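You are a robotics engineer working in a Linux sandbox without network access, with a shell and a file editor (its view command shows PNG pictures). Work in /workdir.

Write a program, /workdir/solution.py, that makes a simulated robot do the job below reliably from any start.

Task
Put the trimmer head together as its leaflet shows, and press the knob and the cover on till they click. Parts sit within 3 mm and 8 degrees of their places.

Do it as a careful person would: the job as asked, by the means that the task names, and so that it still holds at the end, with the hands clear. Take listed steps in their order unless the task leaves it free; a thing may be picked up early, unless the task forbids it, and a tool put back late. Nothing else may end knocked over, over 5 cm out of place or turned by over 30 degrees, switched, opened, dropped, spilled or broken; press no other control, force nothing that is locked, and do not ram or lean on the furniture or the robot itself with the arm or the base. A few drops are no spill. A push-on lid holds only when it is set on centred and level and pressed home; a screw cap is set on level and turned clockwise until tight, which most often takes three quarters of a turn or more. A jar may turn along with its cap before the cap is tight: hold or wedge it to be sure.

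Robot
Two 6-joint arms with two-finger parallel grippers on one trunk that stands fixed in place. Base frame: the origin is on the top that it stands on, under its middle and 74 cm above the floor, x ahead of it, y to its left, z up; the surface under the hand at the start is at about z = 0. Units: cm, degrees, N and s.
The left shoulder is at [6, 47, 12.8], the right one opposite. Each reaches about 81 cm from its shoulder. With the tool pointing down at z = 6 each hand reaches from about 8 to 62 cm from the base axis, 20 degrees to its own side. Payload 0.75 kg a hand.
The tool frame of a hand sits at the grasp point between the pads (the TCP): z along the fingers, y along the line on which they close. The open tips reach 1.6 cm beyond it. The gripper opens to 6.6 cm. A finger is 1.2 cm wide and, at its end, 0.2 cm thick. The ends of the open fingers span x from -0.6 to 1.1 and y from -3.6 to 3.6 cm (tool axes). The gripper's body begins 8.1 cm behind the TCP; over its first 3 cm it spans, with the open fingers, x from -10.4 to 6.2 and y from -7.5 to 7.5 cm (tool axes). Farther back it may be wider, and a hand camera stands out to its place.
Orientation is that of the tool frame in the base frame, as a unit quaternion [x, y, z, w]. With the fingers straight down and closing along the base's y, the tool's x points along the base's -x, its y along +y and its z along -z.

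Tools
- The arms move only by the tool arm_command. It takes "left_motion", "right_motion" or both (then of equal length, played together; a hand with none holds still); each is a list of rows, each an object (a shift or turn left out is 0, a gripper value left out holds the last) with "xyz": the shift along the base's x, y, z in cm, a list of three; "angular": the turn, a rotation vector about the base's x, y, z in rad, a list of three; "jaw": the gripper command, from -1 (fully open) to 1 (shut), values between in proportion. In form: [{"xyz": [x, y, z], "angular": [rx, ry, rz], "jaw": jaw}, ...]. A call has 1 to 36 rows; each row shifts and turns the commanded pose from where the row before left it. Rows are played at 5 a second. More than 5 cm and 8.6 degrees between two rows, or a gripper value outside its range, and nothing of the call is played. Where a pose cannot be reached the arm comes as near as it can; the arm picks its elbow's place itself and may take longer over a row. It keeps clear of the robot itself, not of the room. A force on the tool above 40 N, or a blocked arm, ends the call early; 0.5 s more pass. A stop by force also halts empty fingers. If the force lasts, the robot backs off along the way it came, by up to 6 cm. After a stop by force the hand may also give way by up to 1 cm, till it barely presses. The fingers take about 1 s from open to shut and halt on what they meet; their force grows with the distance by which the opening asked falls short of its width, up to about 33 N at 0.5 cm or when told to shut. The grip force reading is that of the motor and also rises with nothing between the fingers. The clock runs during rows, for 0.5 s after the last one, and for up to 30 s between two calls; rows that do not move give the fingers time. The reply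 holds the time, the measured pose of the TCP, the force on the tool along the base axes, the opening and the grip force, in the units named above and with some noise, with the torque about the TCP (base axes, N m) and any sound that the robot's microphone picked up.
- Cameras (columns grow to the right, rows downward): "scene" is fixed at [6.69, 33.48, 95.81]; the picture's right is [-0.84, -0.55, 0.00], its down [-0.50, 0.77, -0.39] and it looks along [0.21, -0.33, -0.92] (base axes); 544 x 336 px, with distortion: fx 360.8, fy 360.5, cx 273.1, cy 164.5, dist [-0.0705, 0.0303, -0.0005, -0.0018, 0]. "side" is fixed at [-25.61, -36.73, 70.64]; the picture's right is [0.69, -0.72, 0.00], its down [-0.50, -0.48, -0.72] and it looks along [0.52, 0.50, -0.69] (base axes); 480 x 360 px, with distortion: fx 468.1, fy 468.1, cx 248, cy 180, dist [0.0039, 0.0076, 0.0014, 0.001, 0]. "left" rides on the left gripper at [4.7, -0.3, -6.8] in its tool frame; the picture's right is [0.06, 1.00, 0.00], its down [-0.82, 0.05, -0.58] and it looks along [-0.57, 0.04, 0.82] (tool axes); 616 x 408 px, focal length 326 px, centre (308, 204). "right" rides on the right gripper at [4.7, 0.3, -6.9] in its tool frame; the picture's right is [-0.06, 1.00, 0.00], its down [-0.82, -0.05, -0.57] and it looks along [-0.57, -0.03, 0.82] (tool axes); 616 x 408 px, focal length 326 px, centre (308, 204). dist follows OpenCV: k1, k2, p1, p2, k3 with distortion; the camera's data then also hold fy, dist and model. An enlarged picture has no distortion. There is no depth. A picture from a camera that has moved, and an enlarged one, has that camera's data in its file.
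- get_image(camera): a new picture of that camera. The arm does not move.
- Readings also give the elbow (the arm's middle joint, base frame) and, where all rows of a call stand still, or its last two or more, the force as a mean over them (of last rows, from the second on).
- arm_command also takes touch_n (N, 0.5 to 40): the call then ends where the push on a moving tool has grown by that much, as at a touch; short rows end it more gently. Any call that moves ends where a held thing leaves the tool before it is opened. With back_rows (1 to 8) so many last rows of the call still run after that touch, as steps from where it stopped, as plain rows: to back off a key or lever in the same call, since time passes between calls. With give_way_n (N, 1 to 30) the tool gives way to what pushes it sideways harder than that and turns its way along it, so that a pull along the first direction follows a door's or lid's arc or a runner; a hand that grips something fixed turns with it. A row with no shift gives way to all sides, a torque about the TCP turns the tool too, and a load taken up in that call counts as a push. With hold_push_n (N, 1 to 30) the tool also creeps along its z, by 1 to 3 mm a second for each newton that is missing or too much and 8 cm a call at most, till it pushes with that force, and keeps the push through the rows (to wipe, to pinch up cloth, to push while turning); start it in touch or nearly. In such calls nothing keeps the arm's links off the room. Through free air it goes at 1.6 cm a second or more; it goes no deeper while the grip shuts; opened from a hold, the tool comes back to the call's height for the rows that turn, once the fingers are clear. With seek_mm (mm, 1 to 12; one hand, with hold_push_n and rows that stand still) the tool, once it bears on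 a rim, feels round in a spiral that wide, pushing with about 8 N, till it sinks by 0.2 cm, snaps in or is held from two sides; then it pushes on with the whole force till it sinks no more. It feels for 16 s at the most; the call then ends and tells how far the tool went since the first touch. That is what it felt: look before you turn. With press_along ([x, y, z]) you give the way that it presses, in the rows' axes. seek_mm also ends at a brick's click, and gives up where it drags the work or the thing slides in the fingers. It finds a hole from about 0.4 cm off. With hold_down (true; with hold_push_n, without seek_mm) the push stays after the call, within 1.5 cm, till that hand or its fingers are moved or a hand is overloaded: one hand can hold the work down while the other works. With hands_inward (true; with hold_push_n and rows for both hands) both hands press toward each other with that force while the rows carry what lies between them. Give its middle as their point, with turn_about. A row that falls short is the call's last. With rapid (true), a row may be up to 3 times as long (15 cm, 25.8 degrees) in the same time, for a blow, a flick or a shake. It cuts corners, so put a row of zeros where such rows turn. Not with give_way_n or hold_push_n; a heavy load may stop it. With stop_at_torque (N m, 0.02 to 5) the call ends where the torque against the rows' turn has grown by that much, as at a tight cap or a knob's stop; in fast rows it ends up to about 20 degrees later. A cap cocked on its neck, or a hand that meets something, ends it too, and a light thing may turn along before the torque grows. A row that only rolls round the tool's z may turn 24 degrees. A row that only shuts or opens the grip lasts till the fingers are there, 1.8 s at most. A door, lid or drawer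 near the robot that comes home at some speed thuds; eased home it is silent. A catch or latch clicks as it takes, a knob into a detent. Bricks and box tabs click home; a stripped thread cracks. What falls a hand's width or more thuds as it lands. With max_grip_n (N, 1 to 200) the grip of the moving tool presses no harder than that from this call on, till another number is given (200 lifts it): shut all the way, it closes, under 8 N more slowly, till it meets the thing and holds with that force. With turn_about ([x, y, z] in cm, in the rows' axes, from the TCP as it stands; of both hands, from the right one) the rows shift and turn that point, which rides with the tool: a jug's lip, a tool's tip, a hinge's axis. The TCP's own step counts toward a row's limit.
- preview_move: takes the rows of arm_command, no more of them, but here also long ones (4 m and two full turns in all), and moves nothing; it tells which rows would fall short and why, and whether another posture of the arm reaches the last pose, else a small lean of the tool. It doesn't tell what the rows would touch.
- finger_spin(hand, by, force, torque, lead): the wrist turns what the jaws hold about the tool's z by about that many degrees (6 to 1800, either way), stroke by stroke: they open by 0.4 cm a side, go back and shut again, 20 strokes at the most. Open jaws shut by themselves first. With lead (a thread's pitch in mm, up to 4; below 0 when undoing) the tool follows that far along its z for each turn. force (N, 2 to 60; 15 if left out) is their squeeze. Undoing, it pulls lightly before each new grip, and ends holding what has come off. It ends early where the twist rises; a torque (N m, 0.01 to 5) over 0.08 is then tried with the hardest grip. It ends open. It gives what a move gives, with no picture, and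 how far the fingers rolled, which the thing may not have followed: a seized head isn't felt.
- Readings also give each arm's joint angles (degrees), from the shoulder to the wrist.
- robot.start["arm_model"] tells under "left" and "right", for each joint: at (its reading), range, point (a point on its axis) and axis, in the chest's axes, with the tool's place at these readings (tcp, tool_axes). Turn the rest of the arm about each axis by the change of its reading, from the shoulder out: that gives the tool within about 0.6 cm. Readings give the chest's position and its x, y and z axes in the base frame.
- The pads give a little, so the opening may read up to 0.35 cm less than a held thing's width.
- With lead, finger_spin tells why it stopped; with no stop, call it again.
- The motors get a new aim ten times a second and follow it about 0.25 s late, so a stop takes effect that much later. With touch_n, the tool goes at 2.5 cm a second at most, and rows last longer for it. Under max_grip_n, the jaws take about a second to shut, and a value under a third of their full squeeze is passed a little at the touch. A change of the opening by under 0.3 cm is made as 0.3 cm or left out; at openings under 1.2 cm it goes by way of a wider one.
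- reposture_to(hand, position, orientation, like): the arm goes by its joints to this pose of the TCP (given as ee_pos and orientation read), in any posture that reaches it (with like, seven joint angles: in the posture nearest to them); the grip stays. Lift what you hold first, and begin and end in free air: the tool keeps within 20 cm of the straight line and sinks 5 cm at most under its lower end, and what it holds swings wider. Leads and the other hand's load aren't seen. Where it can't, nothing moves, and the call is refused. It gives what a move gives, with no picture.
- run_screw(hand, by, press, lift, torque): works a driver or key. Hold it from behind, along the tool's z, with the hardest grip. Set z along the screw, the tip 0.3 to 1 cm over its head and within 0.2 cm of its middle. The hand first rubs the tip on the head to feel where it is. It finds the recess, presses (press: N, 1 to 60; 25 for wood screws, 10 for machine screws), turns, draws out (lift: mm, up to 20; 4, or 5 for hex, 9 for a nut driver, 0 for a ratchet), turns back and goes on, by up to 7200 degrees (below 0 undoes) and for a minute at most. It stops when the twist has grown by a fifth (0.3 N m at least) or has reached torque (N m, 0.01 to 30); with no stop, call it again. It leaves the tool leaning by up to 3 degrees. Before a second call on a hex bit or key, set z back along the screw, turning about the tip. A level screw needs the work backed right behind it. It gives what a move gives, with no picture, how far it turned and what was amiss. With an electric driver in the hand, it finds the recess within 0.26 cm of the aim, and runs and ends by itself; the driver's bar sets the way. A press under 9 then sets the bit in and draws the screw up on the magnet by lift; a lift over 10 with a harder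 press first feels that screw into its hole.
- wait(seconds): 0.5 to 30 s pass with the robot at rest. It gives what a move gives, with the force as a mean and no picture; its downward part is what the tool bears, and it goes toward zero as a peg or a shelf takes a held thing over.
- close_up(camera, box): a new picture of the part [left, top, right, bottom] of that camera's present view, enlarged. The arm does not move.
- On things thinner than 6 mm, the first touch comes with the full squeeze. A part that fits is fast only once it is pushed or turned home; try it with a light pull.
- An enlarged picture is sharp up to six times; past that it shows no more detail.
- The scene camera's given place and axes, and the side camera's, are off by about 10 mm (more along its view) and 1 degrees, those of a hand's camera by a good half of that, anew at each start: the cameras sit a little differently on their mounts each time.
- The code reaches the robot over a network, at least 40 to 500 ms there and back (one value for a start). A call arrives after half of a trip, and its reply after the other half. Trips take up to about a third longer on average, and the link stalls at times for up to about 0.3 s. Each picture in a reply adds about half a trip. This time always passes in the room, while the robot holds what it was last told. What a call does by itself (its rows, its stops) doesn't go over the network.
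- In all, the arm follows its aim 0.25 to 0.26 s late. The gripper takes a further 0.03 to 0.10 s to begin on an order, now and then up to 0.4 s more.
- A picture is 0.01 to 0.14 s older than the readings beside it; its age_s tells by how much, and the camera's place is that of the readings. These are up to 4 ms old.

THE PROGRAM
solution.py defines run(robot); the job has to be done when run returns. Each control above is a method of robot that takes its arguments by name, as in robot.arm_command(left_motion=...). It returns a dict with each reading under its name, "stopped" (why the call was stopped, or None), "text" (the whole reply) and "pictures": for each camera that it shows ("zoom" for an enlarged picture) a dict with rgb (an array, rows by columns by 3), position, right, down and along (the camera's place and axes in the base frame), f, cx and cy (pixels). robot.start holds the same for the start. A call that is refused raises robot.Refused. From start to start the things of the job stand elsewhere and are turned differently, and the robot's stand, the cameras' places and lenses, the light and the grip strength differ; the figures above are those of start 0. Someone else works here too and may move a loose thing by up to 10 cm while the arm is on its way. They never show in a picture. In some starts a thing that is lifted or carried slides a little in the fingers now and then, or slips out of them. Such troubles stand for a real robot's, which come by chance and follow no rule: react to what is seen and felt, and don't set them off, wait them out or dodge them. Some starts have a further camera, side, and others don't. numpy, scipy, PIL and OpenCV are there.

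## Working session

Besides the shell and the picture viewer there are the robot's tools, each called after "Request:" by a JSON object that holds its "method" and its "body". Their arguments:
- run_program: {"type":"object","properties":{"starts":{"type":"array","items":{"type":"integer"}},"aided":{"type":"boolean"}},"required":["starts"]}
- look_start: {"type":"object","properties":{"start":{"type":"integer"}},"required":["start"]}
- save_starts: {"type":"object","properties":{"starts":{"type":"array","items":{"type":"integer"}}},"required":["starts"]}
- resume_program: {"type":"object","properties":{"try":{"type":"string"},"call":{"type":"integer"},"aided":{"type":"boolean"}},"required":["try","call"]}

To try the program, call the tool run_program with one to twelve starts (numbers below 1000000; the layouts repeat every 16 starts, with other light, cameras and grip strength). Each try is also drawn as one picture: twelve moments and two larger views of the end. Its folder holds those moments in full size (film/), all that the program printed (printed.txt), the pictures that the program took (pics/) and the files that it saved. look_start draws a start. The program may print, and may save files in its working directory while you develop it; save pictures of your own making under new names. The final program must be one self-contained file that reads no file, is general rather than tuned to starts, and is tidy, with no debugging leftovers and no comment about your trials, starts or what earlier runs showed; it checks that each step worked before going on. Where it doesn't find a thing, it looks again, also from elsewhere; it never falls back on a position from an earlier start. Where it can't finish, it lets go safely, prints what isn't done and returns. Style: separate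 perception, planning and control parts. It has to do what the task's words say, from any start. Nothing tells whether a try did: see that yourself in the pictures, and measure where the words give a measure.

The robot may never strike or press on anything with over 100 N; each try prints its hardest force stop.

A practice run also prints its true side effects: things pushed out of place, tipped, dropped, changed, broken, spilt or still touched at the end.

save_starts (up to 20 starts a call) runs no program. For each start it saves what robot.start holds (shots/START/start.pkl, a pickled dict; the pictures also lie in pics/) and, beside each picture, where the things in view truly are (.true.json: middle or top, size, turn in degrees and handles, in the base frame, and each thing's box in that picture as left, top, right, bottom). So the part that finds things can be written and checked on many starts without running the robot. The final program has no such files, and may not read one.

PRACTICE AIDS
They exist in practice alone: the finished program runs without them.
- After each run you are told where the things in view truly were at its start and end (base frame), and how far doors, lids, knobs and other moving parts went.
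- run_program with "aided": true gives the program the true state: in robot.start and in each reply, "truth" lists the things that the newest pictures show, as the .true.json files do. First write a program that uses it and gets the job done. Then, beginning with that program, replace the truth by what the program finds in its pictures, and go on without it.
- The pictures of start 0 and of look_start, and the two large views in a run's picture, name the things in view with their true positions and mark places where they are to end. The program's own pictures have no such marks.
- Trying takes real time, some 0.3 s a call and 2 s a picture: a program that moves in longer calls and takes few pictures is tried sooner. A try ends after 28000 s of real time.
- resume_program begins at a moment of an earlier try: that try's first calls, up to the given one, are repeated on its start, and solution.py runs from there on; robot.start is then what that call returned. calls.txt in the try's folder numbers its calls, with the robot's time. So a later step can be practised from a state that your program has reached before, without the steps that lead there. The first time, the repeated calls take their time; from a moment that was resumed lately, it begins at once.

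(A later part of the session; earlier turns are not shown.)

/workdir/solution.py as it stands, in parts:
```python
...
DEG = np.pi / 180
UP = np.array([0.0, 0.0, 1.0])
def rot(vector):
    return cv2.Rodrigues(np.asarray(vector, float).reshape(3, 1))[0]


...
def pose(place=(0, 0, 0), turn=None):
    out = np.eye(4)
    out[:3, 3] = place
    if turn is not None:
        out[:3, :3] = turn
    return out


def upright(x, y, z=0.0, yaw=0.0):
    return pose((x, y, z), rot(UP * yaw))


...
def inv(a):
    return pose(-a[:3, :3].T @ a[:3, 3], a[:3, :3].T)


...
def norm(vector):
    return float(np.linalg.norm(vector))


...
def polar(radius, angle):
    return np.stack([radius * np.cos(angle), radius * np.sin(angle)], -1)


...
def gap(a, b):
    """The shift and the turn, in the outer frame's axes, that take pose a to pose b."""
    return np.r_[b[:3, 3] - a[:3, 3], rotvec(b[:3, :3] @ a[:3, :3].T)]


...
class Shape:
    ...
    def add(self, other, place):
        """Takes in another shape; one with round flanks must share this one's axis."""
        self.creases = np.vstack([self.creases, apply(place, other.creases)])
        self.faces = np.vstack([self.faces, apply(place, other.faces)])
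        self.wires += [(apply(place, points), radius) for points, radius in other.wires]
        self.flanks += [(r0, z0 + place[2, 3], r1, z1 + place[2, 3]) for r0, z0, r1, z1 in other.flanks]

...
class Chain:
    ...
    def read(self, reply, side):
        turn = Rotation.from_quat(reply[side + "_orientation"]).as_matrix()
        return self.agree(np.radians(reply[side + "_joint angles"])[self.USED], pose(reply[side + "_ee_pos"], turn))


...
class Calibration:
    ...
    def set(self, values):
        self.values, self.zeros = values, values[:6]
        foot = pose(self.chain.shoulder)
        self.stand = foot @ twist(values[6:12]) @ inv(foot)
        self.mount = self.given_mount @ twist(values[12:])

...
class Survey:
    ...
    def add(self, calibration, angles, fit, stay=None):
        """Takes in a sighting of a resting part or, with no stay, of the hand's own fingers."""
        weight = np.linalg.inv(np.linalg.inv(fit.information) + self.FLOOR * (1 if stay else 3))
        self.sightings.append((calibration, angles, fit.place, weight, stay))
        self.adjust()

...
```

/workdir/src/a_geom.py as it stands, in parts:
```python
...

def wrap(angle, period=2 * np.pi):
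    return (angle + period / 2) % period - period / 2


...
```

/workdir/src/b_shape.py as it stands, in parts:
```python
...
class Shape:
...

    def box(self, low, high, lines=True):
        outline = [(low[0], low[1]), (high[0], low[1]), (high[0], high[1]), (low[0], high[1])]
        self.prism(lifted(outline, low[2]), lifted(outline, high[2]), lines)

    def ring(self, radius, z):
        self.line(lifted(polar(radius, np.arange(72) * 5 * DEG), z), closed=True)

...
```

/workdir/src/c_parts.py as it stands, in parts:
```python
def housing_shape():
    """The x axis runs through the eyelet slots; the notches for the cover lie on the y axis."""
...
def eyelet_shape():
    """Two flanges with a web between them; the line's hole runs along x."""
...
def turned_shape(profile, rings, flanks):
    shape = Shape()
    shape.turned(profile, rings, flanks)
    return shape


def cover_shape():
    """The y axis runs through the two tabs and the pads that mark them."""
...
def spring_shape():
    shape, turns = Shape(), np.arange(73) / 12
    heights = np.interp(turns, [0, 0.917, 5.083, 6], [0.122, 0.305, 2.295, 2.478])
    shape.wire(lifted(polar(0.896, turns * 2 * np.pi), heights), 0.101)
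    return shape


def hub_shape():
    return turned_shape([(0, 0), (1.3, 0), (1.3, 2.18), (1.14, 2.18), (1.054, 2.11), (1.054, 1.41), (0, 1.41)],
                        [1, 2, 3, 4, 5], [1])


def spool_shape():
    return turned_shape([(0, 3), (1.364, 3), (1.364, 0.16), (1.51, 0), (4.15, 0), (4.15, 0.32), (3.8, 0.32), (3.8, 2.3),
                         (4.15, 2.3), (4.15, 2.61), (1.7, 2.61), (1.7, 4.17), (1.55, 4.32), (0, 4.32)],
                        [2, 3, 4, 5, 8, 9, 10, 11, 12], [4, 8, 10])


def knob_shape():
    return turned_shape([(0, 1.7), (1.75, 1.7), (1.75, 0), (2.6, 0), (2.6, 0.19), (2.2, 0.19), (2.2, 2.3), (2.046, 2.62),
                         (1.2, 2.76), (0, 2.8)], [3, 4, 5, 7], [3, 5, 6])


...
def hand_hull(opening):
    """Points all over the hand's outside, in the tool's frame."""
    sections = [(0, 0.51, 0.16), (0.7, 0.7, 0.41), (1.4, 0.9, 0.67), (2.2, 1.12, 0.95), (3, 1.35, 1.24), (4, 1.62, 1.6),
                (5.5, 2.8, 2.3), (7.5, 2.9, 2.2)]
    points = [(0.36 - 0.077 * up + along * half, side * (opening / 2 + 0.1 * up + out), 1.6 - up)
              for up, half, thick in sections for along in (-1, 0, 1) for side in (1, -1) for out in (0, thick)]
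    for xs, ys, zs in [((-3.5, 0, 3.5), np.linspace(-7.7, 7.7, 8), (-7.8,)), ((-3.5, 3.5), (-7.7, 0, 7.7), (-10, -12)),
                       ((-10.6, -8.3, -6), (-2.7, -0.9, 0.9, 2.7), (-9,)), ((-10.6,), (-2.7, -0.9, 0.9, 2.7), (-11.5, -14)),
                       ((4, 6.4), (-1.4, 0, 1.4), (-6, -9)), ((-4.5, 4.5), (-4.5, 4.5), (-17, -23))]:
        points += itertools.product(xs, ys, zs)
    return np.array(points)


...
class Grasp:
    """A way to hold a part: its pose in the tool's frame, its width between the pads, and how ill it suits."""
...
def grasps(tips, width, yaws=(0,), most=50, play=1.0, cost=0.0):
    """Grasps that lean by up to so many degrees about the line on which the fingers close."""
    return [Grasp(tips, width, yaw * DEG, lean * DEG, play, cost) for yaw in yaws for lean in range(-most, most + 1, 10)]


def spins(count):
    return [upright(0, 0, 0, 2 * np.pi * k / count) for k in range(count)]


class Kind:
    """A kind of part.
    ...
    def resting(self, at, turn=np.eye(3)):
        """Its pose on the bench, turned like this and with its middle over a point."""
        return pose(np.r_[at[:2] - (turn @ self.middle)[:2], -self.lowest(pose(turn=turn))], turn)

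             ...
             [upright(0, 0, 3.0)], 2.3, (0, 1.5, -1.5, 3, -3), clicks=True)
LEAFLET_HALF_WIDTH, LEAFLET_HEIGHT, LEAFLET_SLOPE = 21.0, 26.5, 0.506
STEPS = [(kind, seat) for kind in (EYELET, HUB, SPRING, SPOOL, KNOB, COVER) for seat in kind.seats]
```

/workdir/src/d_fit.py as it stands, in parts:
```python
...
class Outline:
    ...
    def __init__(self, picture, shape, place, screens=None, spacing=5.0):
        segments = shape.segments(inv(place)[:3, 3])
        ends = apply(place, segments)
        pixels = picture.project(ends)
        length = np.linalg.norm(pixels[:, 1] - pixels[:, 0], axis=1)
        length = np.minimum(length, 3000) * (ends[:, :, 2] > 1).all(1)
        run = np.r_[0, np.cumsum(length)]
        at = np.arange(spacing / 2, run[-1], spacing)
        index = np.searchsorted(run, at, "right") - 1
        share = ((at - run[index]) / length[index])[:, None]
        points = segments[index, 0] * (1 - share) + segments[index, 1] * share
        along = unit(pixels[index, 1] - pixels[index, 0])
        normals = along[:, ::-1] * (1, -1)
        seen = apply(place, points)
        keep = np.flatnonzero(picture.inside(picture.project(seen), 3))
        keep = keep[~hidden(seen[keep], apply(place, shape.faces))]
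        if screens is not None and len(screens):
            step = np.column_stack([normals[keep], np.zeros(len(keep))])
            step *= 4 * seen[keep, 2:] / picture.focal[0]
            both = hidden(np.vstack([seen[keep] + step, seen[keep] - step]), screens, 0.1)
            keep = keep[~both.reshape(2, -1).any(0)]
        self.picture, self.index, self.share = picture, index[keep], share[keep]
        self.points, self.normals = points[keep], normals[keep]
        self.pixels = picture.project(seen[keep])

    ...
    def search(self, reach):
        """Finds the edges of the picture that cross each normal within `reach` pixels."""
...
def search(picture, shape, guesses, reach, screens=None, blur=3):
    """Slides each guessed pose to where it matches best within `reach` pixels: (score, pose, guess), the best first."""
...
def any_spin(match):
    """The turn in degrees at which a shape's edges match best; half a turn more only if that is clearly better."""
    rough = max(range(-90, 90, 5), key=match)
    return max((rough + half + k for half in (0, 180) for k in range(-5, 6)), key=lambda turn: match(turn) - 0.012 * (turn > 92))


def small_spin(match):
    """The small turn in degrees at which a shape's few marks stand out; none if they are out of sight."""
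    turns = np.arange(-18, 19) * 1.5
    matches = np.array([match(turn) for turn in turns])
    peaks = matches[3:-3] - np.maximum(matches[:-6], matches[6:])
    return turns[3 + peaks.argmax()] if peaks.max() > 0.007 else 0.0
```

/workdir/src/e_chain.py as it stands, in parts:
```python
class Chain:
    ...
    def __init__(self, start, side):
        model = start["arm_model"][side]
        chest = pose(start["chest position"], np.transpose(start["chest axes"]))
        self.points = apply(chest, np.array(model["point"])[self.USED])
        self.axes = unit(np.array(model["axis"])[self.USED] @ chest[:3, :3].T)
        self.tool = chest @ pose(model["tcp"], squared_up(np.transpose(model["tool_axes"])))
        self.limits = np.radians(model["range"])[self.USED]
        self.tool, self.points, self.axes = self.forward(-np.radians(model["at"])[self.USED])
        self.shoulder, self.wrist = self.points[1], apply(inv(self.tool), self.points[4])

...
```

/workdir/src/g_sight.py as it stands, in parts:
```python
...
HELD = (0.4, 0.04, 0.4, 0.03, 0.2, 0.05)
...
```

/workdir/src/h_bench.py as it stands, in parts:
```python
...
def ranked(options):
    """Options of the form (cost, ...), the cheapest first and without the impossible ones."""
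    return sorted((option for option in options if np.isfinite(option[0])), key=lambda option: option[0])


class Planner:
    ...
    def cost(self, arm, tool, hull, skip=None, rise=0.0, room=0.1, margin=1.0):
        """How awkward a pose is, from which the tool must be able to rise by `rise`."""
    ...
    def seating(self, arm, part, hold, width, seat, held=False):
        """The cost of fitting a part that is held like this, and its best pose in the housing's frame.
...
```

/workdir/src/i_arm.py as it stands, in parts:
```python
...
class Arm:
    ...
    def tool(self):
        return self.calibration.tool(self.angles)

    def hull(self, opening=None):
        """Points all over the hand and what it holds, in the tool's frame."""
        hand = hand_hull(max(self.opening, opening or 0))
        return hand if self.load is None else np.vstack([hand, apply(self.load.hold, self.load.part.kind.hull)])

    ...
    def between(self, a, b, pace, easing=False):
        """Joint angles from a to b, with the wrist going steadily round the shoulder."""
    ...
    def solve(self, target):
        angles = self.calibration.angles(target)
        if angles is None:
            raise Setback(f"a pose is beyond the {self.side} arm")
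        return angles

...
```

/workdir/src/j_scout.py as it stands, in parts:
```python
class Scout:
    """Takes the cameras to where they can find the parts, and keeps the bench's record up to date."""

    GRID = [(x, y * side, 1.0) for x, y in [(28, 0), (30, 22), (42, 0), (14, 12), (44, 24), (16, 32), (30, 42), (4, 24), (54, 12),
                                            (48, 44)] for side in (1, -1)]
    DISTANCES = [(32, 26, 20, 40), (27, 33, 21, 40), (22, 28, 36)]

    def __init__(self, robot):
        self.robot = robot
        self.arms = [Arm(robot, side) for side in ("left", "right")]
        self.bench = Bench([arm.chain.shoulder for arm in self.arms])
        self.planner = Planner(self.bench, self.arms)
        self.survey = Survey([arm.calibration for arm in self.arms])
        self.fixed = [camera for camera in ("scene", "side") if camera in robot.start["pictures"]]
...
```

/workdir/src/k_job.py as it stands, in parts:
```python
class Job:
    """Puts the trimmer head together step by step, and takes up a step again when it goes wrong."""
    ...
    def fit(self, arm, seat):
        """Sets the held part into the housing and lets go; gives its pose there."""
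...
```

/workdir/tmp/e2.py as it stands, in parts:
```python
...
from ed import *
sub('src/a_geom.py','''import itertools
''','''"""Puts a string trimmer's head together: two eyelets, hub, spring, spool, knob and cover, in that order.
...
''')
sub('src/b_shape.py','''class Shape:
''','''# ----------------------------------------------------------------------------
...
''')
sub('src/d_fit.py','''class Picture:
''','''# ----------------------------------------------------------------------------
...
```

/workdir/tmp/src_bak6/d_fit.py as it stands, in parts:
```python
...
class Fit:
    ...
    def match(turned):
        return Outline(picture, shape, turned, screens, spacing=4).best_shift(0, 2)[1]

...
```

```bash
cd /workdir; cat src/k_job.py; cat lib/ed.py; cat exp/log.py exp/dbg.py
```

```text
class Job:
    """Puts the trimmer head together step by step, and takes up a step again when it goes wrong."""

    PECKS = [(0, 0), (0, 0), (0, 0.06), (0, -0.06), (0.06, 0), (-0.06, 0), (0.05, 0.1), (-0.05, -0.1), (-0.1, 0.05), (0.1, -0.05)]
    PUSHES = (8, 14, 19, 24, 28, 32)
    PATIENCE = 24

    def __init__(self, robot):
        self.robot, self.scout = robot, Scout(robot)
        self.arms, self.bench, self.planner = self.scout.arms, self.scout.bench, self.scout.planner
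        self.mishaps, self.dead_ends = (Setback, robot.Refused, ArithmeticError, ValueError, cv2.error), 0

    def run(self):
        troubled = False
        for _ in range(self.PATIENCE):
            try:
                if troubled:
                    self.recover()
                if not self.scout.calibrated:
                    self.scout.prepare()
                while self.bench.steps_left():
                    self.advance()
                break
            except Stuck as reason:
                print("Giving up:", reason)
                break
            except self.mishaps as setback:
                print("Taking a step up again:", setback)
                troubled = True
        self.withdraw()
        left = [kind.name for kind, _ in self.bench.steps_left()]
        print("Not fitted: " + ", ".join(left) if left else "The trimmer head is together.")

    def advance(self):
        """Fits the next part, or moves it or the housing to where it can be fitted."""
        bench, planner = self.bench, self.planner
        if self.scout.seek():
            return
        kind, seat = bench.steps_left()[0]
        if bench.housing.rest is None or not bench.loose(kind):
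            raise Stuck(f"the {kind.name if bench.housing.rest is not None else 'housing'} is nowhere to be seen")
        parts = [part for part in bench.loose(kind) if bench.astray(part)] or bench.loose(kind)
        fitters = planner.fitters(parts[0], seat)
        if fitters:
            best = min(fitters, key=fitters.get)
            part = min(parts, key=lambda part: norm(part.last - best.chain.shoulder))
        else:
            part, seat, fitters = bench.housing, None, dict.fromkeys(self.arms, 0)
        route = next(planner.routes(part, seat, fitters), None)
        if route is None or not route[3]:
            self.scout.overview()
            route = next(planner.routes(part, seat, fitters), None)
        if route is None:
            part.rest, self.dead_ends = None, self.dead_ends + 1
            raise (Stuck if self.dead_ends > 3 else Setback)(f"there is no way to take the {part.kind.name}")
        arm, grasp, tool, direct = route
        part.tried.append((arm, grasp))
        self.take(arm, part, grasp, tool)
        if direct:
            part.seat = self.fit(arm, seat)
            if not kind.clicks and self.scout.sits(arm, part) is False:
                part.seat, part.searches = None, 1
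                raise Setback(f"the {kind.name} is not in its seat")
        else:
            self.put(arm, planner.staging(arm, part, arm.load.hold, grasp.opening, fitters))

    def take(self, arm, part, grasp, tool):
        """Grasps a loose part and lifts it."""
        def look(doubt):
            if not self.scout.measure(Sight(arm), part, doubt):
                part.rest = None
                raise Setback(f"the {kind.name} is not where it was")
            return min((part.rest @ alike @ inv(grasp.hold) for alike in kind.alike), key=lambda other: norm(gap(tool, other)))

        kind = part.kind
        clear = apply(part.rest, kind.hull)[:, 2].max() + 1.0 - apply(tool, TIP)[2]
        for back in (7, 4, 2):
            far = raised(tool, clear) @ pose(-back * UP)
            if np.isfinite(self.planner.cost(arm, far, hand_hull(WIDEST), part, room=1.0)):
                self.scout.move(arm, far, WIDEST)
                tool = look(1.5)
                break
        self.scout.move(arm, raised(tool, clear), grasp.opening, pace=2.0)
        arm.settle(raised(tool, clear), within=0.15)
        tool = look(0.8)
        part.balked.append(tool)
        arm.go(tool, 0.7)
        arm.settle(tool)
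        look(0.4)
        arm.jaws(0, kind.grip)
        gripped = abs(arm.opening - grasp.width + 0.1) < 0.35 if grasp.fits else arm.opening > 0.6
        if not gripped or not self.scout.measure(Sight(arm), part, 0.5, any_turn=not grasp.fits):
            part.rest = None
            raise Setback(f"the {kind.name} is not in the fingers as it should be")
        arm.load, part.rest, part.balked = Load(part, inv(arm.tool) @ part.rest, arm.opening), None, []
        self.lift(arm)

    def lift(self, arm, least=1.5):
        """Takes the hand straight up, till it and its load are clear of the housing."""
        points, housing = apply(arm.tool, arm.hull()), self.bench.housing
        over = np.linalg.norm(points[:, :2] - housing.last[:2], axis=1) < HOUSING.radius + 0.5
        top = max([HOUSING.height] + [part.seat[2, 3] + part.kind.height for part in self.bench.seated])
        arm.rise(max(least, top + 1 - points[over, 2].min(initial=np.inf)))

    def watch(self, arm, doubt):
        """Looks at what the hand holds and, given how far off it may be, at the housing."""
        sight, housing = Sight(arm), self.bench.housing
        if not self.scout.measure_hold(sight, arm.load):
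            raise Setback(f"the {arm.load.part.kind.name} is not seen in the fingers")
        if self.scout.measure(sight, housing, doubt, arm.load) is False and not self.scout.measure(
                sight, housing, 2.0, arm.load, any_turn=True):
            housing.rest = None
            raise Setback("the housing is not where it was")

    def peer(self, arm, above):
        """Looks at the housing from above it, or from beside that pose if the load is so wide as to hide it."""
        if arm.load.part.kind.radius > 3:
            asides = [above @ pose(polar(8.5, angle * DEG).tolist() + [0]) for angle in (90, -90, 60, -60)]
            options = ranked((self.planner.cost(arm, aside, arm.hull(), room=1) + norm(gap(arm.tool, aside)[:3]) / 4, aside)
                             for aside in asides)
            if options:
                self.scout.move(arm, options[0][1], pace=2.5)
                return self.watch(arm, 1.2)
        self.scout.move(arm, above, pace=2.5)
        self.watch(arm, 1.2)

    def fit(self, arm, seat):
        """Sets the held part into the housing and lets go; gives its pose there."""
        def goal(rise, turn=0.0, shift=(0, 0)):
            return self.bench.housing.rest @ pose((*shift, rise)) @ seat @ upright(0, 0, 0, turn) @ inv(load.hold)

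        def height():
            return (arm.tool @ load.hold)[2, 3] - seat[2, 3]

        def sink(shift):
            """Lowers the part; where it is held up, presses it lightly and tries its turns. Gives the last of them."""
            free = True
            for turn in kind.turns:
                stalled = False
                while not stalled:
                    before = height()
                    if free:
                        arm.go(goal(max(before - 0.45, -0.2), turn, shift), 0.15, free=False)
                    else:
                        arm.press(goal(before, turn, shift), load.hold[:3, 3], 3.5)
                    moved = before - height() > 0.15
                    stalled, free = not (moved or free), moved
                    if height() < (0.38 if stalled else 0.2):
                        return turn
            return turn

        load, kind, first = arm.load, arm.load.part.kind, arm.load.part.kind.turns[0]
        home = 0.6 if kind.clicks else kind.entry * 0.6
        seat = self.planner.seating(arm, load.part, load.hold, load.width, seat, held=True)[1]
        if seat is None:
            raise Setback(f"the {kind.name} can't be fitted as it is held")
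        for attempt, shift in enumerate(self.PECKS):
            if attempt == 0 or kind.radius > 3 and attempt % 2 == 0:
                self.peer(arm, goal(kind.entry + 2.5, first))
                self.scout.move(arm, goal(kind.entry + 2.5, first), pace=2.5)
            arm.go(goal(kind.entry + 0.7, first), 0.6)
            arm.settle(goal(kind.entry + 0.7, first), load.hold[:3, 3])
            self.watch(arm, 0.5)
            arm.go(goal(kind.entry + 0.3, first, shift), 0.3)
            arm.settle(goal(kind.entry + 0.3, first, shift), load.hold[:3, 3], 0.04, 10)
            turn = sink(shift)
            if height() < home:
                self.watch(arm, 0.5)
                if height() < home and self.push_home(arm, lambda: goal(height(), turn)):
                    self.let_go(arm)
                    return seat @ upright(0, 0, 0, turn)
            arm.go(raised(arm.tool, kind.entry + 0.5 - height()), 0.4, free=False)
        self.bench.housing.rest = None
        raise Setback(f"the {kind.name} does not go in")

    def push_home(self, arm, here):
        """Presses the held part down, a snap fit till it clicks; tells whether that worked."""
        load, before = arm.load, arm.clicks
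        if load.part.kind.clicks:
            arm.jaws(0)
        for force in self.PUSHES if load.part.kind.clicks else (3,):
            arm.press(here(), load.hold[:3, 3], force)
            if arm.clicks > before:
                break
        arm.press(here(), load.hold[:3, 3], 0)
        return arm.clicks > before or not load.part.kind.clicks

    def let_go(self, arm):
        load, arm.load = arm.load, None
        place = arm.tool @ load.hold
        load.part.last = apply(place, load.part.kind.middle)
        arm.jaws(min(load.width + 1.4, WIDEST))
        arm.rise(load.part.kind.highest(place) + 1.2 - apply(arm.tool, TIP)[2])

    def put(self, arm, place):
        """Stands the held part on the bench."""
        load = arm.load
        if place is None:
            place = load.part.kind.resting(load.origin[:3, 3], (arm.tool @ load.hold)[:3, :3])
        self.scout.move(arm, raised(place, 1.5) @ inv(load.hold), pace=2.5)
        self.scout.measure_hold(Sight(arm), load)
        arm.go(raised(place, 0.4) @ inv(load.hold), 0.5)
        arm.go(raised(place, -0.25) @ inv(load.hold), 0.2, free=False)
        self.let_go(arm)

    def recover(self):
        """Gets the hands clear and empty."""
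        for arm in self.arms:
            if arm.load:
                arm.jaws(0, arm.load.part.kind.grip)
                self.lift(arm)
                self.put(arm, self.planner.refuge(arm))
                continue
            arm.jaws(min(arm.opening + 1.4, WIDEST))
            if self.bench.housing.last is not None and apply(arm.tool, TIP)[2] < 9:
                self.lift(arm, 3)

    def withdraw(self):
        """Lets go of what is still held, and takes the hands away."""
        for action in [self.recover] * any(arm.load for arm in self.arms) + [partial(self.scout.park, arm) for arm in self.arms]:
            try:
                action()
            except self.mishaps as setback:
                print("Could not withdraw:", setback)


def run(robot):
    Job(robot).run()
import os
os.chdir('/workdir')
def sub(path, old, new, count=1):
    path='src/'+path if not '/' in path else path
    s=open(path).read(); assert old in s, (path, old[:70]); open(path,'w').write(s.replace(old,new,count))
def between(path, a, b, new):
    path='src/'+path if not '/' in path else path
    s=open(path).read(); i=s.index(a); j=s.index(b,i) if b else len(s); open(path,'w').write(s[:i]+new+s[j:])


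import pickle
np.set_printoptions(precision=2, suppress=True, linewidth=170)
class Logged:
    def __init__(s, robot):
        s._r = robot; s.start = robot.start; s.Refused = robot.Refused; s.tag = ''
        s.log = [dict(name='start', kw={}, r={k: v for k, v in robot.start.items() if k != 'pictures'}, pics=robot.start.get('pictures'), tag='')]
    def __getattr__(s, name):
        f = getattr(s._r, name)
        def call(**kw):
            r = f(**kw)
            s.log.append(dict(name=name, kw=kw, r={k: v for k, v in r.items() if k != 'pictures'}, pics=None, tag=s.tag))
            return r
        return call
    def save(s, **more):
        pickle.dump(s.log, open('log.pkl', 'wb'))
        if more: pickle.dump(more, open('more.pkl', 'wb'))


import time, traceback, resource
LIMIT = 1000; KEEP = []; CALLS = {'depth': 0}
def _wrap(cls, name, show):
    f = getattr(cls, name)
    def g(self, *a, **k):
        r = f(self, *a, **k); show(self, r, *a, **k); return r
    setattr(cls, name, g)
def _dump(x):
    with open('keep.pkl','ab') as f: pickle.dump(x,f)
def _note(*a): print(f'[{len(LOG.log)}]', *a, file=NOTES); NOTES.flush()
def _find(s, fit, kind, guesses, doubt, spread, others=(), shape=None, picture=None, any_turn=False):
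    p = fit.picture; d = gap(guesses[0], fit.found)
    nm = [k for k in ('RESTING', 'PROPPED', 'TRACKED', 'UNKNOWN', 'HELD', 'SEATED') if globals()[k] is spread]
    _note(f'  find#{len(KEEP)} {s.side[0]} {kind.name} {nm[0][:4] if nm else ""} {fit.share:.2f} n{fit.count} at', fit.found[:3, 3], f'yaw {yaw_of(fit.found)/DEG:.1f} d', d[:3], (d[3:] / DEG).round(1))
    KEEP.append(0); _dump(dict(tag=str(len(KEEP)-1), kind=kind.name, shape=None if shape is None or shape is kind.shape else vars(shape), pic=dict(rgb=p.rgb, f=p.focal[0], cx=p.centre[0] + .5, cy=p.centre[1] + .5, position=np.zeros(3), right=[1, 0, 0], down=[0, 1, 0], along=[0, 0, 1]),
                     place=fit.place, eye=s.eye, screens=s.screens(others).astype(np.float32), share=fit.share, guesses=guesses, doubt=doubt, spread=spread, tool=s.tool))
_wrap(Sight, 'find', _find)
def _play(a, r, aims, opening=None, **o):
    if len(LOG.log) > LIMIT: raise RuntimeError('call limit')
    lo = '' if a.load is None else f' part {(a.tool @ a.load.hold)[:3, 3]} t{tilt_of(a.tool @ a.load.hold)/DEG:.1f} y{yaw_of(a.tool @ a.load.hold)/DEG:.1f}'
    _note(f'    {a.side[0]} {len(aims)}r tip', apply(a.tool, TIP), f'w{a.opening}', a.reply[a.side + '_contact_force'], lo, re.findall('heard.*', a.reply['text']) or '')
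_wrap(Arm, 'play', _play)
FOLLOW = []
_follow = Arm.follow
def _fo(a, path, opening=None, free=True):
    before, bias = a.angles, 0; _follow(a, path, opening, free)
    FOLLOW.append(dict(call=len(LOG.log), side=a.side, before=before, goal=path[-1], prev=path[-2] if len(path) > 1 else before, n=len(path), aim=a.aim, got=a.angles, bias=bias, free=free, load=a.load and a.load.part.kind.name))
Arm.follow = _fo
def _enter(cls, name):
    f = getattr(cls, name)
    def g(self, *a, **k):
        _note(name.upper(), *[getattr(x, 'side', None) or getattr(getattr(x, 'kind', None), 'name', '') for x in a], f'cpu {time.process_time():.0f}'); return f(self, *a, **k)
    setattr(cls, name, g)
for n in ('take', 'fit', 'put', 'recover', 'push_home', 'let_go', 'peer'): _enter(Job, n)
for n in ('prepare', 'calibrate', 'measure_leaflet', 'spot_housing', 'overview', 'scan', 'sits', 'rummage'): _enter(Scout, n)
_fl = find_leaflet
def find_leaflet(charts, rough=None):
    r = _fl(charts, rough); _note('LEAFLET', None if r is None else (apply(r, (9.65, 0, 0))[:2], round(yaw_of(r) / DEG - 90, 1))); return r
_init = Setback.__init__
Setback.__init__ = lambda s, m: (_init(s, m), _note('SETBACK', m))[0]
def run(robot):
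    global LOG, NOTES
    LOG = Logged(robot); NOTES = open('notes.txt', 'w'); job = Job(LOG)
    try: job.run()
    except Exception: print(traceback.format_exc()[-1500:])
    finally:
        print('calls', len(LOG.log), 'clock', job.arms[0].reply['clock'], 'cpu', round(time.process_time()), 'MB', resource.getrusage(0).ru_maxrss // 1000, 'zeros', *[(a.calibration.zeros / DEG).round(1) for a in job.arms])
        LOG.save(follow=FOLLOW)
```

```bash
cd /workdir; python3 - <<'E'
from lib.ed import *
between('b_shape.py','    def box(self','    def ring(self','')
sub('e_chain.py','        self.limits = np.radians(model["range"])[self.USED]\n','')
sub('d_fit.py','''        self.picture, self.index, self.share = picture, index[keep], share[keep]
        self.points, self.normals = points[keep], normals[keep]
''','''        self.picture, self.points, self.normals = picture, points[keep], normals[keep]
''')
sub('a_geom.py','''def wrap(angle, period=2 * np.pi):
    return (angle + period / 2) % period - period / 2''','''def wrap(angle):
    return (angle + np.pi) % (2 * np.pi) - np.pi''')
E
awk 'length>120 {print FILENAME":"FNR": "length": "$0}' src/*.py; python3 -m pyflakes --version; python3 -m pycodestyle --version
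```

```text
src/c_parts.py:90: 121:     return turned_shape([(0, 1.7), (1.75, 1.7), (1.75, 0), (2.6, 0), (2.6, 0.19), (2.2, 0.19), (2.2, 2.3), (2.046, 2.62),
src/c_parts.py:125: 124:                        ((-10.6, -8.3, -6), (-2.7, -0.9, 0.9, 2.7), (-9,)), ((-10.6,), (-2.7, -0.9, 0.9, 2.7), (-11.5, -14)),
src/c_parts.py:149: 121:     return [Grasp(tips, width, yaw * DEG, lean * DEG, play, cost) for yaw in yaws for lean in range(-most, most + 1, 10)]
src/c_parts.py:205: 121:         return [self.resting(at, rot(UP * span * k / count) @ turn) for turn, count, span in turns for k in range(count)]
src/c_parts.py:208: 122: HOUSING = Kind("housing", housing_shape(), "black", [(4.65, 5.2, 0, 3.8), (0, 5.2, 0, 0.4), (0, 0.86, 0, 1.56)], spins(2),
src/c_parts.py:209: 126:                sum((grasps([*polar(5.0, at * DEG), 2.1], 0.4, [at + 90, at - 90], 30, 0.7) for at in (30, 58, 122, 150)), []),
src/c_parts.py:212: 128:               grasps(0.6 * UP, 0.975, [90]) + grasps(0.6 * UP, 2.0) + grasps(0.6 * UP, 1.15, [72, 108], cost=Grasp.ONLY_TO_MOVE)
src/c_parts.py:219: 128: SPOOL = Kind("spool", spool_shape(), "white", [(0, 4.15, 0, 2.6), (0, 1.7, 0, 4.3)], spins(24), grasps(2.95 * UP, 3.4, most=40),
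src/d_fit.py:226: 129:     return max((rough + half + k for half in (0, 180) for k in range(-5, 6)), key=lambda turn: match(turn) - 0.012 * (turn > 92))
src/g_sight.py:11: 122: # The share of a part's edges that must show where it is expected, and where it is newly found; the least number of points
src/g_sight.py:67: 122:         """Looks for a part within `doubt` cm of guessed poses, and gives the best fit with its pose in the base frame."""
src/g_sight.py:85: 122:             spin = (small_spin if spread is HELD else any_spin)(partial(turned_match, picture, shape, fit.place, screens))
src/g_sight.py:187: 124:         flat = [(y, z) for y in across for z in (-out, top + out)] + [(y, z) for y in (-half - out, half + out) for z in up]
src/h_bench.py:159: 124:             return sum(abs(tool[:3, 1] @ other[:3, 1]) > 0.85 and norm(gap(tool, other)[:3]) < 2.5 for other in part.balked)
src/h_bench.py:187: 125:         costs = {arm: min(self.seating(arm, part, grasp.hold, grasp.width, seat)[0] for grasp in level) for arm in self.arms}
src/h_bench.py:248: 125:             onward = self.seating(arm, part, grasp.hold, grasp.width, seat)[0] if seat is not None and grasp.fits else np.inf
src/i_arm.py:91: 121:             angles = chain.solve(pose(chain.shoulder + np.r_[polar(radius, bearing), height] - turn @ chain.wrist, turn))
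src/j_scout.py:6: 130:     GRID = [(x, y * side, 1.0) for x, y in [(28, 0), (30, 22), (42, 0), (14, 12), (44, 24), (16, 32), (30, 42), (4, 24), (54, 12),
src/j_scout.py:222: 134:         guesses = [part.rest] + [pose(shift) @ part.rest for shift in shifts] + [part.rest @ upright(0, 0, 0, turn) for turn in turns]
src/k_job.py:6: 130:     PECKS = [(0, 0), (0, 0), (0, 0.06), (0, -0.06), (0.06, 0), (-0.06, 0), (0.05, 0.1), (-0.05, -0.1), (-0.1, 0.05), (0.1, -0.05)]
src/k_job.py:75: 127:             return min((part.rest @ alike @ inv(grasp.hold) for alike in kind.alike), key=lambda other: norm(gap(tool, other)))
src/k_job.py:121: 124:             options = ranked((self.planner.cost(arm, aside, arm.hull(), room=1) + norm(gap(arm.tool, aside)[:3]) / 4, aside)
src/k_job.py:222: 129:         for action in [self.recover] * any(arm.load for arm in self.arms) + [partial(self.scout.park, arm) for arm in self.arms]:
python3.13: No module named pyflakes
python3.13: No module named pycodestyle
```

```bash
cd /workdir; python3 - <<'E'
from lib.ed import *
sub('c_parts.py','''    return turned_shape([(0, 1.7), (1.75, 1.7), (1.75, 0), (2.6, 0), (2.6, 0.19), (2.2, 0.19), (2.2, 2.3), (2.046, 2.62),
                         (1.2, 2.76), (0, 2.8)], [3, 4, 5, 7], [3, 5, 6])''','''    return turned_shape([(0, 1.7), (1.75, 1.7), (1.75, 0), (2.6, 0), (2.6, 0.19), (2.2, 0.19), (2.2, 2.3),
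                         (2.046, 2.62), (1.2, 2.76), (0, 2.8)], [3, 4, 5, 7], [3, 5, 6])''')
between('c_parts.py','    for xs, ys, zs in [((-3.5','        points += itertools','''    blocks = [((-3.5, 0, 3.5), np.linspace(-7.7, 7.7, 8), (-7.8,)),
              ((-3.5, 3.5), (-7.7, 0, 7.7), (-10, -12)),
              ((-10.6, -8.3, -6), (-2.7, -0.9, 0.9, 2.7), (-9,)),
              ((-10.6,), (-2.7, -0.9, 0.9, 2.7), (-11.5, -14)),
              ((4, 6.4), (-1.4, 0, 1.4), (-6, -9)),
              ((-4.5, 4.5), (-4.5, 4.5), (-17, -23))]
    for xs, ys, zs in blocks:
''')
sub('c_parts.py','''    return [Grasp(tips, width, yaw * DEG, lean * DEG, play, cost) for yaw in yaws for lean in range(-most, most + 1, 10)]''',
'''    leans = range(-most, most + 1, 10)
    return [Grasp(tips, width, yaw * DEG, lean * DEG, play, cost) for yaw in yaws for lean in leans]''')
sub('c_parts.py','''        return [self.resting(at, rot(UP * span * k / count) @ turn) for turn, count, span in turns for k in range(count)]''',
'''        return [self.resting(at, rot(UP * span * k / count) @ turn)
                for turn, count, span in turns for k in range(count)]''')
between('c_parts.py','HOUSING = Kind(','LEAFLET_HALF_WIDTH,','''HOUSING = Kind("housing", housing_shape(), "black", [(4.65, 5.2, 0, 3.8), (0, 5.2, 0, 0.4), (0, 0.86, 0, 1.56)],
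               spins(2), [grasp for at in (30, 58, 122, 150)
                          for grasp in grasps([*polar(5.0, at * DEG), 2.1], 0.4, [at + 90, at - 90], 30, 0.7)],
               period=np.pi)
EYELET = Kind("eyelet", eyelet_shape(), "metal", [(0, 1.0, 0, 1.8)], spins(2),
              grasps(0.6 * UP, 0.975, [90]) + grasps(0.6 * UP, 2.0)
              + grasps(0.6 * UP, 1.15, [72, 108], cost=Grasp.ONLY_TO_MOVE)
              + grasps(0.6 * UP, 2.2, [18, 36, 54, 126, 144, 162], play=0.5, cost=Grasp.ONLY_TO_MOVE + 12),
              period=np.pi, seats=[upright(4.85, 0, 2.0), upright(-4.85, 0, 2.0)], entry=1.8, lean=30, flips=True)
HUB = Kind("hub", hub_shape(), "metal", [(0, 1.3, 0, 2.2)], spins(24), grasps(0.8 * UP, 2.6, play=0.8),
           seats=[upright(0, 0, 0.4)], entry=1.16, grip=28,
           turns=[turn + past for turn in range(-30, 31, 6) for past in (3, 0)])
SPRING = Kind("spring", spring_shape(), "metal", [(0, 1.0, 0, 2.6)], spins(24), grasps(1.2 * UP, 2.0, play=0.8),
              period=2 * np.pi, seats=[upright(0, 0, 1.81)], entry=0.77, flips=True)
SPOOL = Kind("spool", spool_shape(), "white", [(0, 4.15, 0, 2.6), (0, 1.7, 0, 4.3)], spins(24),
             grasps(2.95 * UP, 3.4, most=40), seats=[upright(0, 0, 0.95)], entry=3.46, turns=(0, 6, -6, 6, -6))
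KNOB = Kind("knob", knob_shape(), "orange", [(0, 2.6, 0, 0.2), (0, 2.2, 0, 2.8)], spins(24), grasps(0.9 * UP, 4.4),
            seats=[upright(0, 0, 3.56)], entry=1.75, clicks=True)
COVER = Kind("cover", cover_shape(), "blue", [(0, 5.2, 0, 1.3), (0, 2.7, 0, 2.6)], spins(2),
             grasps(1.6 * UP, 5.4, (0, 30, 150), 40) + grasps(1.6 * UP, 5.4, (60, 90, 120), 40, cost=2),
             period=np.pi, seats=[upright(0, 0, 3.0)], entry=2.3, turns=(0, 1.5, -1.5, 3, -3), clicks=True)
''')
sub('d_fit.py','''    return max((rough + half + k for half in (0, 180) for k in range(-5, 6)), key=lambda turn: match(turn) - 0.012 * (turn > 92))''',
'''    turns = [rough + half + k for half in (0, 180) for k in range(-5, 6)]
    return max(turns, key=lambda turn: match(turn) - 0.012 * (turn > 92))''')
sub('g_sight.py','''# The share of a part's edges that must show where it is expected, and where it is newly found; the least number of points
SURE, CERTAIN, ENOUGH = 0.58, 0.67, 70''','''# The share of a part's edges that must show where it is expected, and where it is newly found
SURE, CERTAIN = 0.58, 0.67
# The least number of edge points by which a part is judged
ENOUGH = 70''')
sub('g_sight.py','''of guessed poses, and gives the best fit with its pose in the base frame.''','''of guessed poses; gives the best fit, with its pose in the base frame.''')
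sub('g_sight.py','''            spin = (small_spin if spread is HELD else any_spin)(partial(turned_match, picture, shape, fit.place, screens))
''','''            match = partial(turned_match, picture, shape, fit.place, screens)
            spin = small_spin(match) if spread is HELD else any_spin(match)
''')
sub('g_sight.py','''        flat = [(y, z) for y in across for z in (-out, top + out)] + [(y, z) for y in (-half - out, half + out) for z in up]
''','''        flat = [*itertools.product(across, (-out, top + out)), *itertools.product((-half - out, half + out), up)]
''')
sub('h_bench.py','''            return sum(abs(tool[:3, 1] @ other[:3, 1]) > 0.85 and norm(gap(tool, other)[:3]) < 2.5 for other in part.balked)''',
'''            return sum(abs(tool[:3, 1] @ other[:3, 1]) > 0.85 and norm(gap(tool, other)[:3]) < 2.5
                       for other in part.balked)''')
sub('h_bench.py','''        costs = {arm: min(self.seating(arm, part, grasp.hold, grasp.width, seat)[0] for grasp in level) for arm in self.arms}''',
'''        costs = {arm: min(self.seating(arm, part, grasp.hold, grasp.width, seat)[0] for grasp in level)
                 for arm in self.arms}''')
sub('h_bench.py','''            onward = self.seating(arm, part, grasp.hold, grasp.width, seat)[0] if seat is not None and grasp.fits else np.inf
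''','''            fits = seat is not None and grasp.fits
            onward = self.seating(arm, part, grasp.hold, grasp.width, seat)[0] if fits else np.inf
''')
sub('i_arm.py','''            angles = chain.solve(pose(chain.shoulder + np.r_[polar(radius, bearing), height] - turn @ chain.wrist, turn))
''','''            wrist = chain.shoulder + np.r_[polar(radius, bearing), height]
            angles = chain.solve(pose(wrist - turn @ chain.wrist, turn))
''')
between('j_scout.py','    GRID = [','    DISTANCES =','''    GRID = [(x, y * side, 1.0) for x, y in [(28, 0), (30, 22), (42, 0), (14, 12), (44, 24), (16, 32), (30, 42), (4, 24),
                                            (54, 12), (48, 44)] for side in (1, -1)]
''')
sub('j_scout.py','''        guesses = [part.rest] + [pose(shift) @ part.rest for shift in shifts] + [part.rest @ upright(0, 0, 0, turn) for turn in turns]
''','''        guesses = [part.rest] + [pose(shift) @ part.rest for shift in shifts]
        guesses += [part.rest @ upright(0, 0, 0, turn) for turn in turns]
''')
sub('k_job.py','''(-0.06, 0), (0.05, 0.1), (-0.05, -0.1), (-0.1, 0.05), (0.1, -0.05)]''','''(-0.06, 0),
             (0.05, 0.1), (-0.05, -0.1), (-0.1, 0.05), (0.1, -0.05)]''')
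sub('k_job.py','''            return min((part.rest @ alike @ inv(grasp.hold) for alike in kind.alike), key=lambda other: norm(gap(tool, other)))
''','''            tools = [part.rest @ alike @ inv(grasp.hold) for alike in kind.alike]
            return min(tools, key=lambda other: norm(gap(tool, other)))
''')
sub('k_job.py','''            options = ranked((self.planner.cost(arm, aside, arm.hull(), room=1) + norm(gap(arm.tool, aside)[:3]) / 4, aside)
                             for aside in asides)
''','''            costs = [self.planner.cost(arm, aside, arm.hull(), room=1) + norm(gap(arm.tool, aside)[:3]) / 4
                     for aside in asides]
            options = ranked(zip(costs, asides))
''')
sub('k_job.py','''        for action in [self.recover] * any(arm.load for arm in self.arms) + [partial(self.scout.park, arm) for arm in self.arms]:
''','''        unloading = [self.recover] if any(arm.load for arm in self.arms) else []
        for action in unloading + [partial(self.scout.park, arm) for arm in self.arms]:
''')
E
./mk.sh; awk 'length>120 {print FILENAME":"FNR": "length": "$0}' src/*.py; cat tmp/src_bak9/*.py > tmp/old_solution.py
python3 - <<'E'
import importlib.util, numpy as np, ast, re
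def load(p,n):
    s=importlib.util.spec_from_file_location(n,p); m=importlib.util.module_from_spec(s); s.loader.exec_module(m); return m
a=load('/workdir/tmp/old_solution.py','a'); b=load('/workdir/solution.py','b')
for k in 'HOUSING EYELET HUB SPRING SPOOL KNOB COVER'.split():
    x,y=getattr(a,k),getattr(b,k)
    for f in vars(x):
        u,v=getattr(x,f),getattr(y,f)
        if f=='shape': ok=np.array_equal(u.faces,v.faces) and np.array_equal(u.creases,v.creases)
        elif f=='grasps': ok=len(u)==len(v) and all(np.array_equal(g.hold,h.hold) and (g.width,g.opening,g.cost)==(h.width,h.opening,h.cost) for g,h in zip(u,v))
        else: ok=np.array_equal(u,v)
        if not ok: print('DIFF',k,f)
print(np.array_equal(a.hand_hull(3),b.hand_hull(3)), a.Scout.GRID==b.Scout.GRID, a.Job.PECKS==b.Job.PECKS)
src=open('/workdir/solution.py').read(); t=ast.parse(src)
names=set()
for n in ast.walk(t):
    if isinstance(n,(ast.FunctionDef,ast.ClassDef)): names.add(n.name)
    if isinstance(n,ast.Attribute) and isinstance(n.ctx,ast.Store): names.add(n.attr)
    if isinstance(n,ast.Name) and isinstance(n.ctx,ast.Store): names.add(n.id)
    if isinstance(n,ast.arg): names.add(n.arg)
print('once:',[n for n in names if len(re.findall(r'\b'+re.escape(n)+r'\b',src))<2])
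print([l for l in src.splitlines() if re.search(r'truth|open\(|pickle|start \d|trial|debug',l)])
E
wc -l solution.py
```

```text
True True True
once: ['__len__']
[]
1991 solution.py
```

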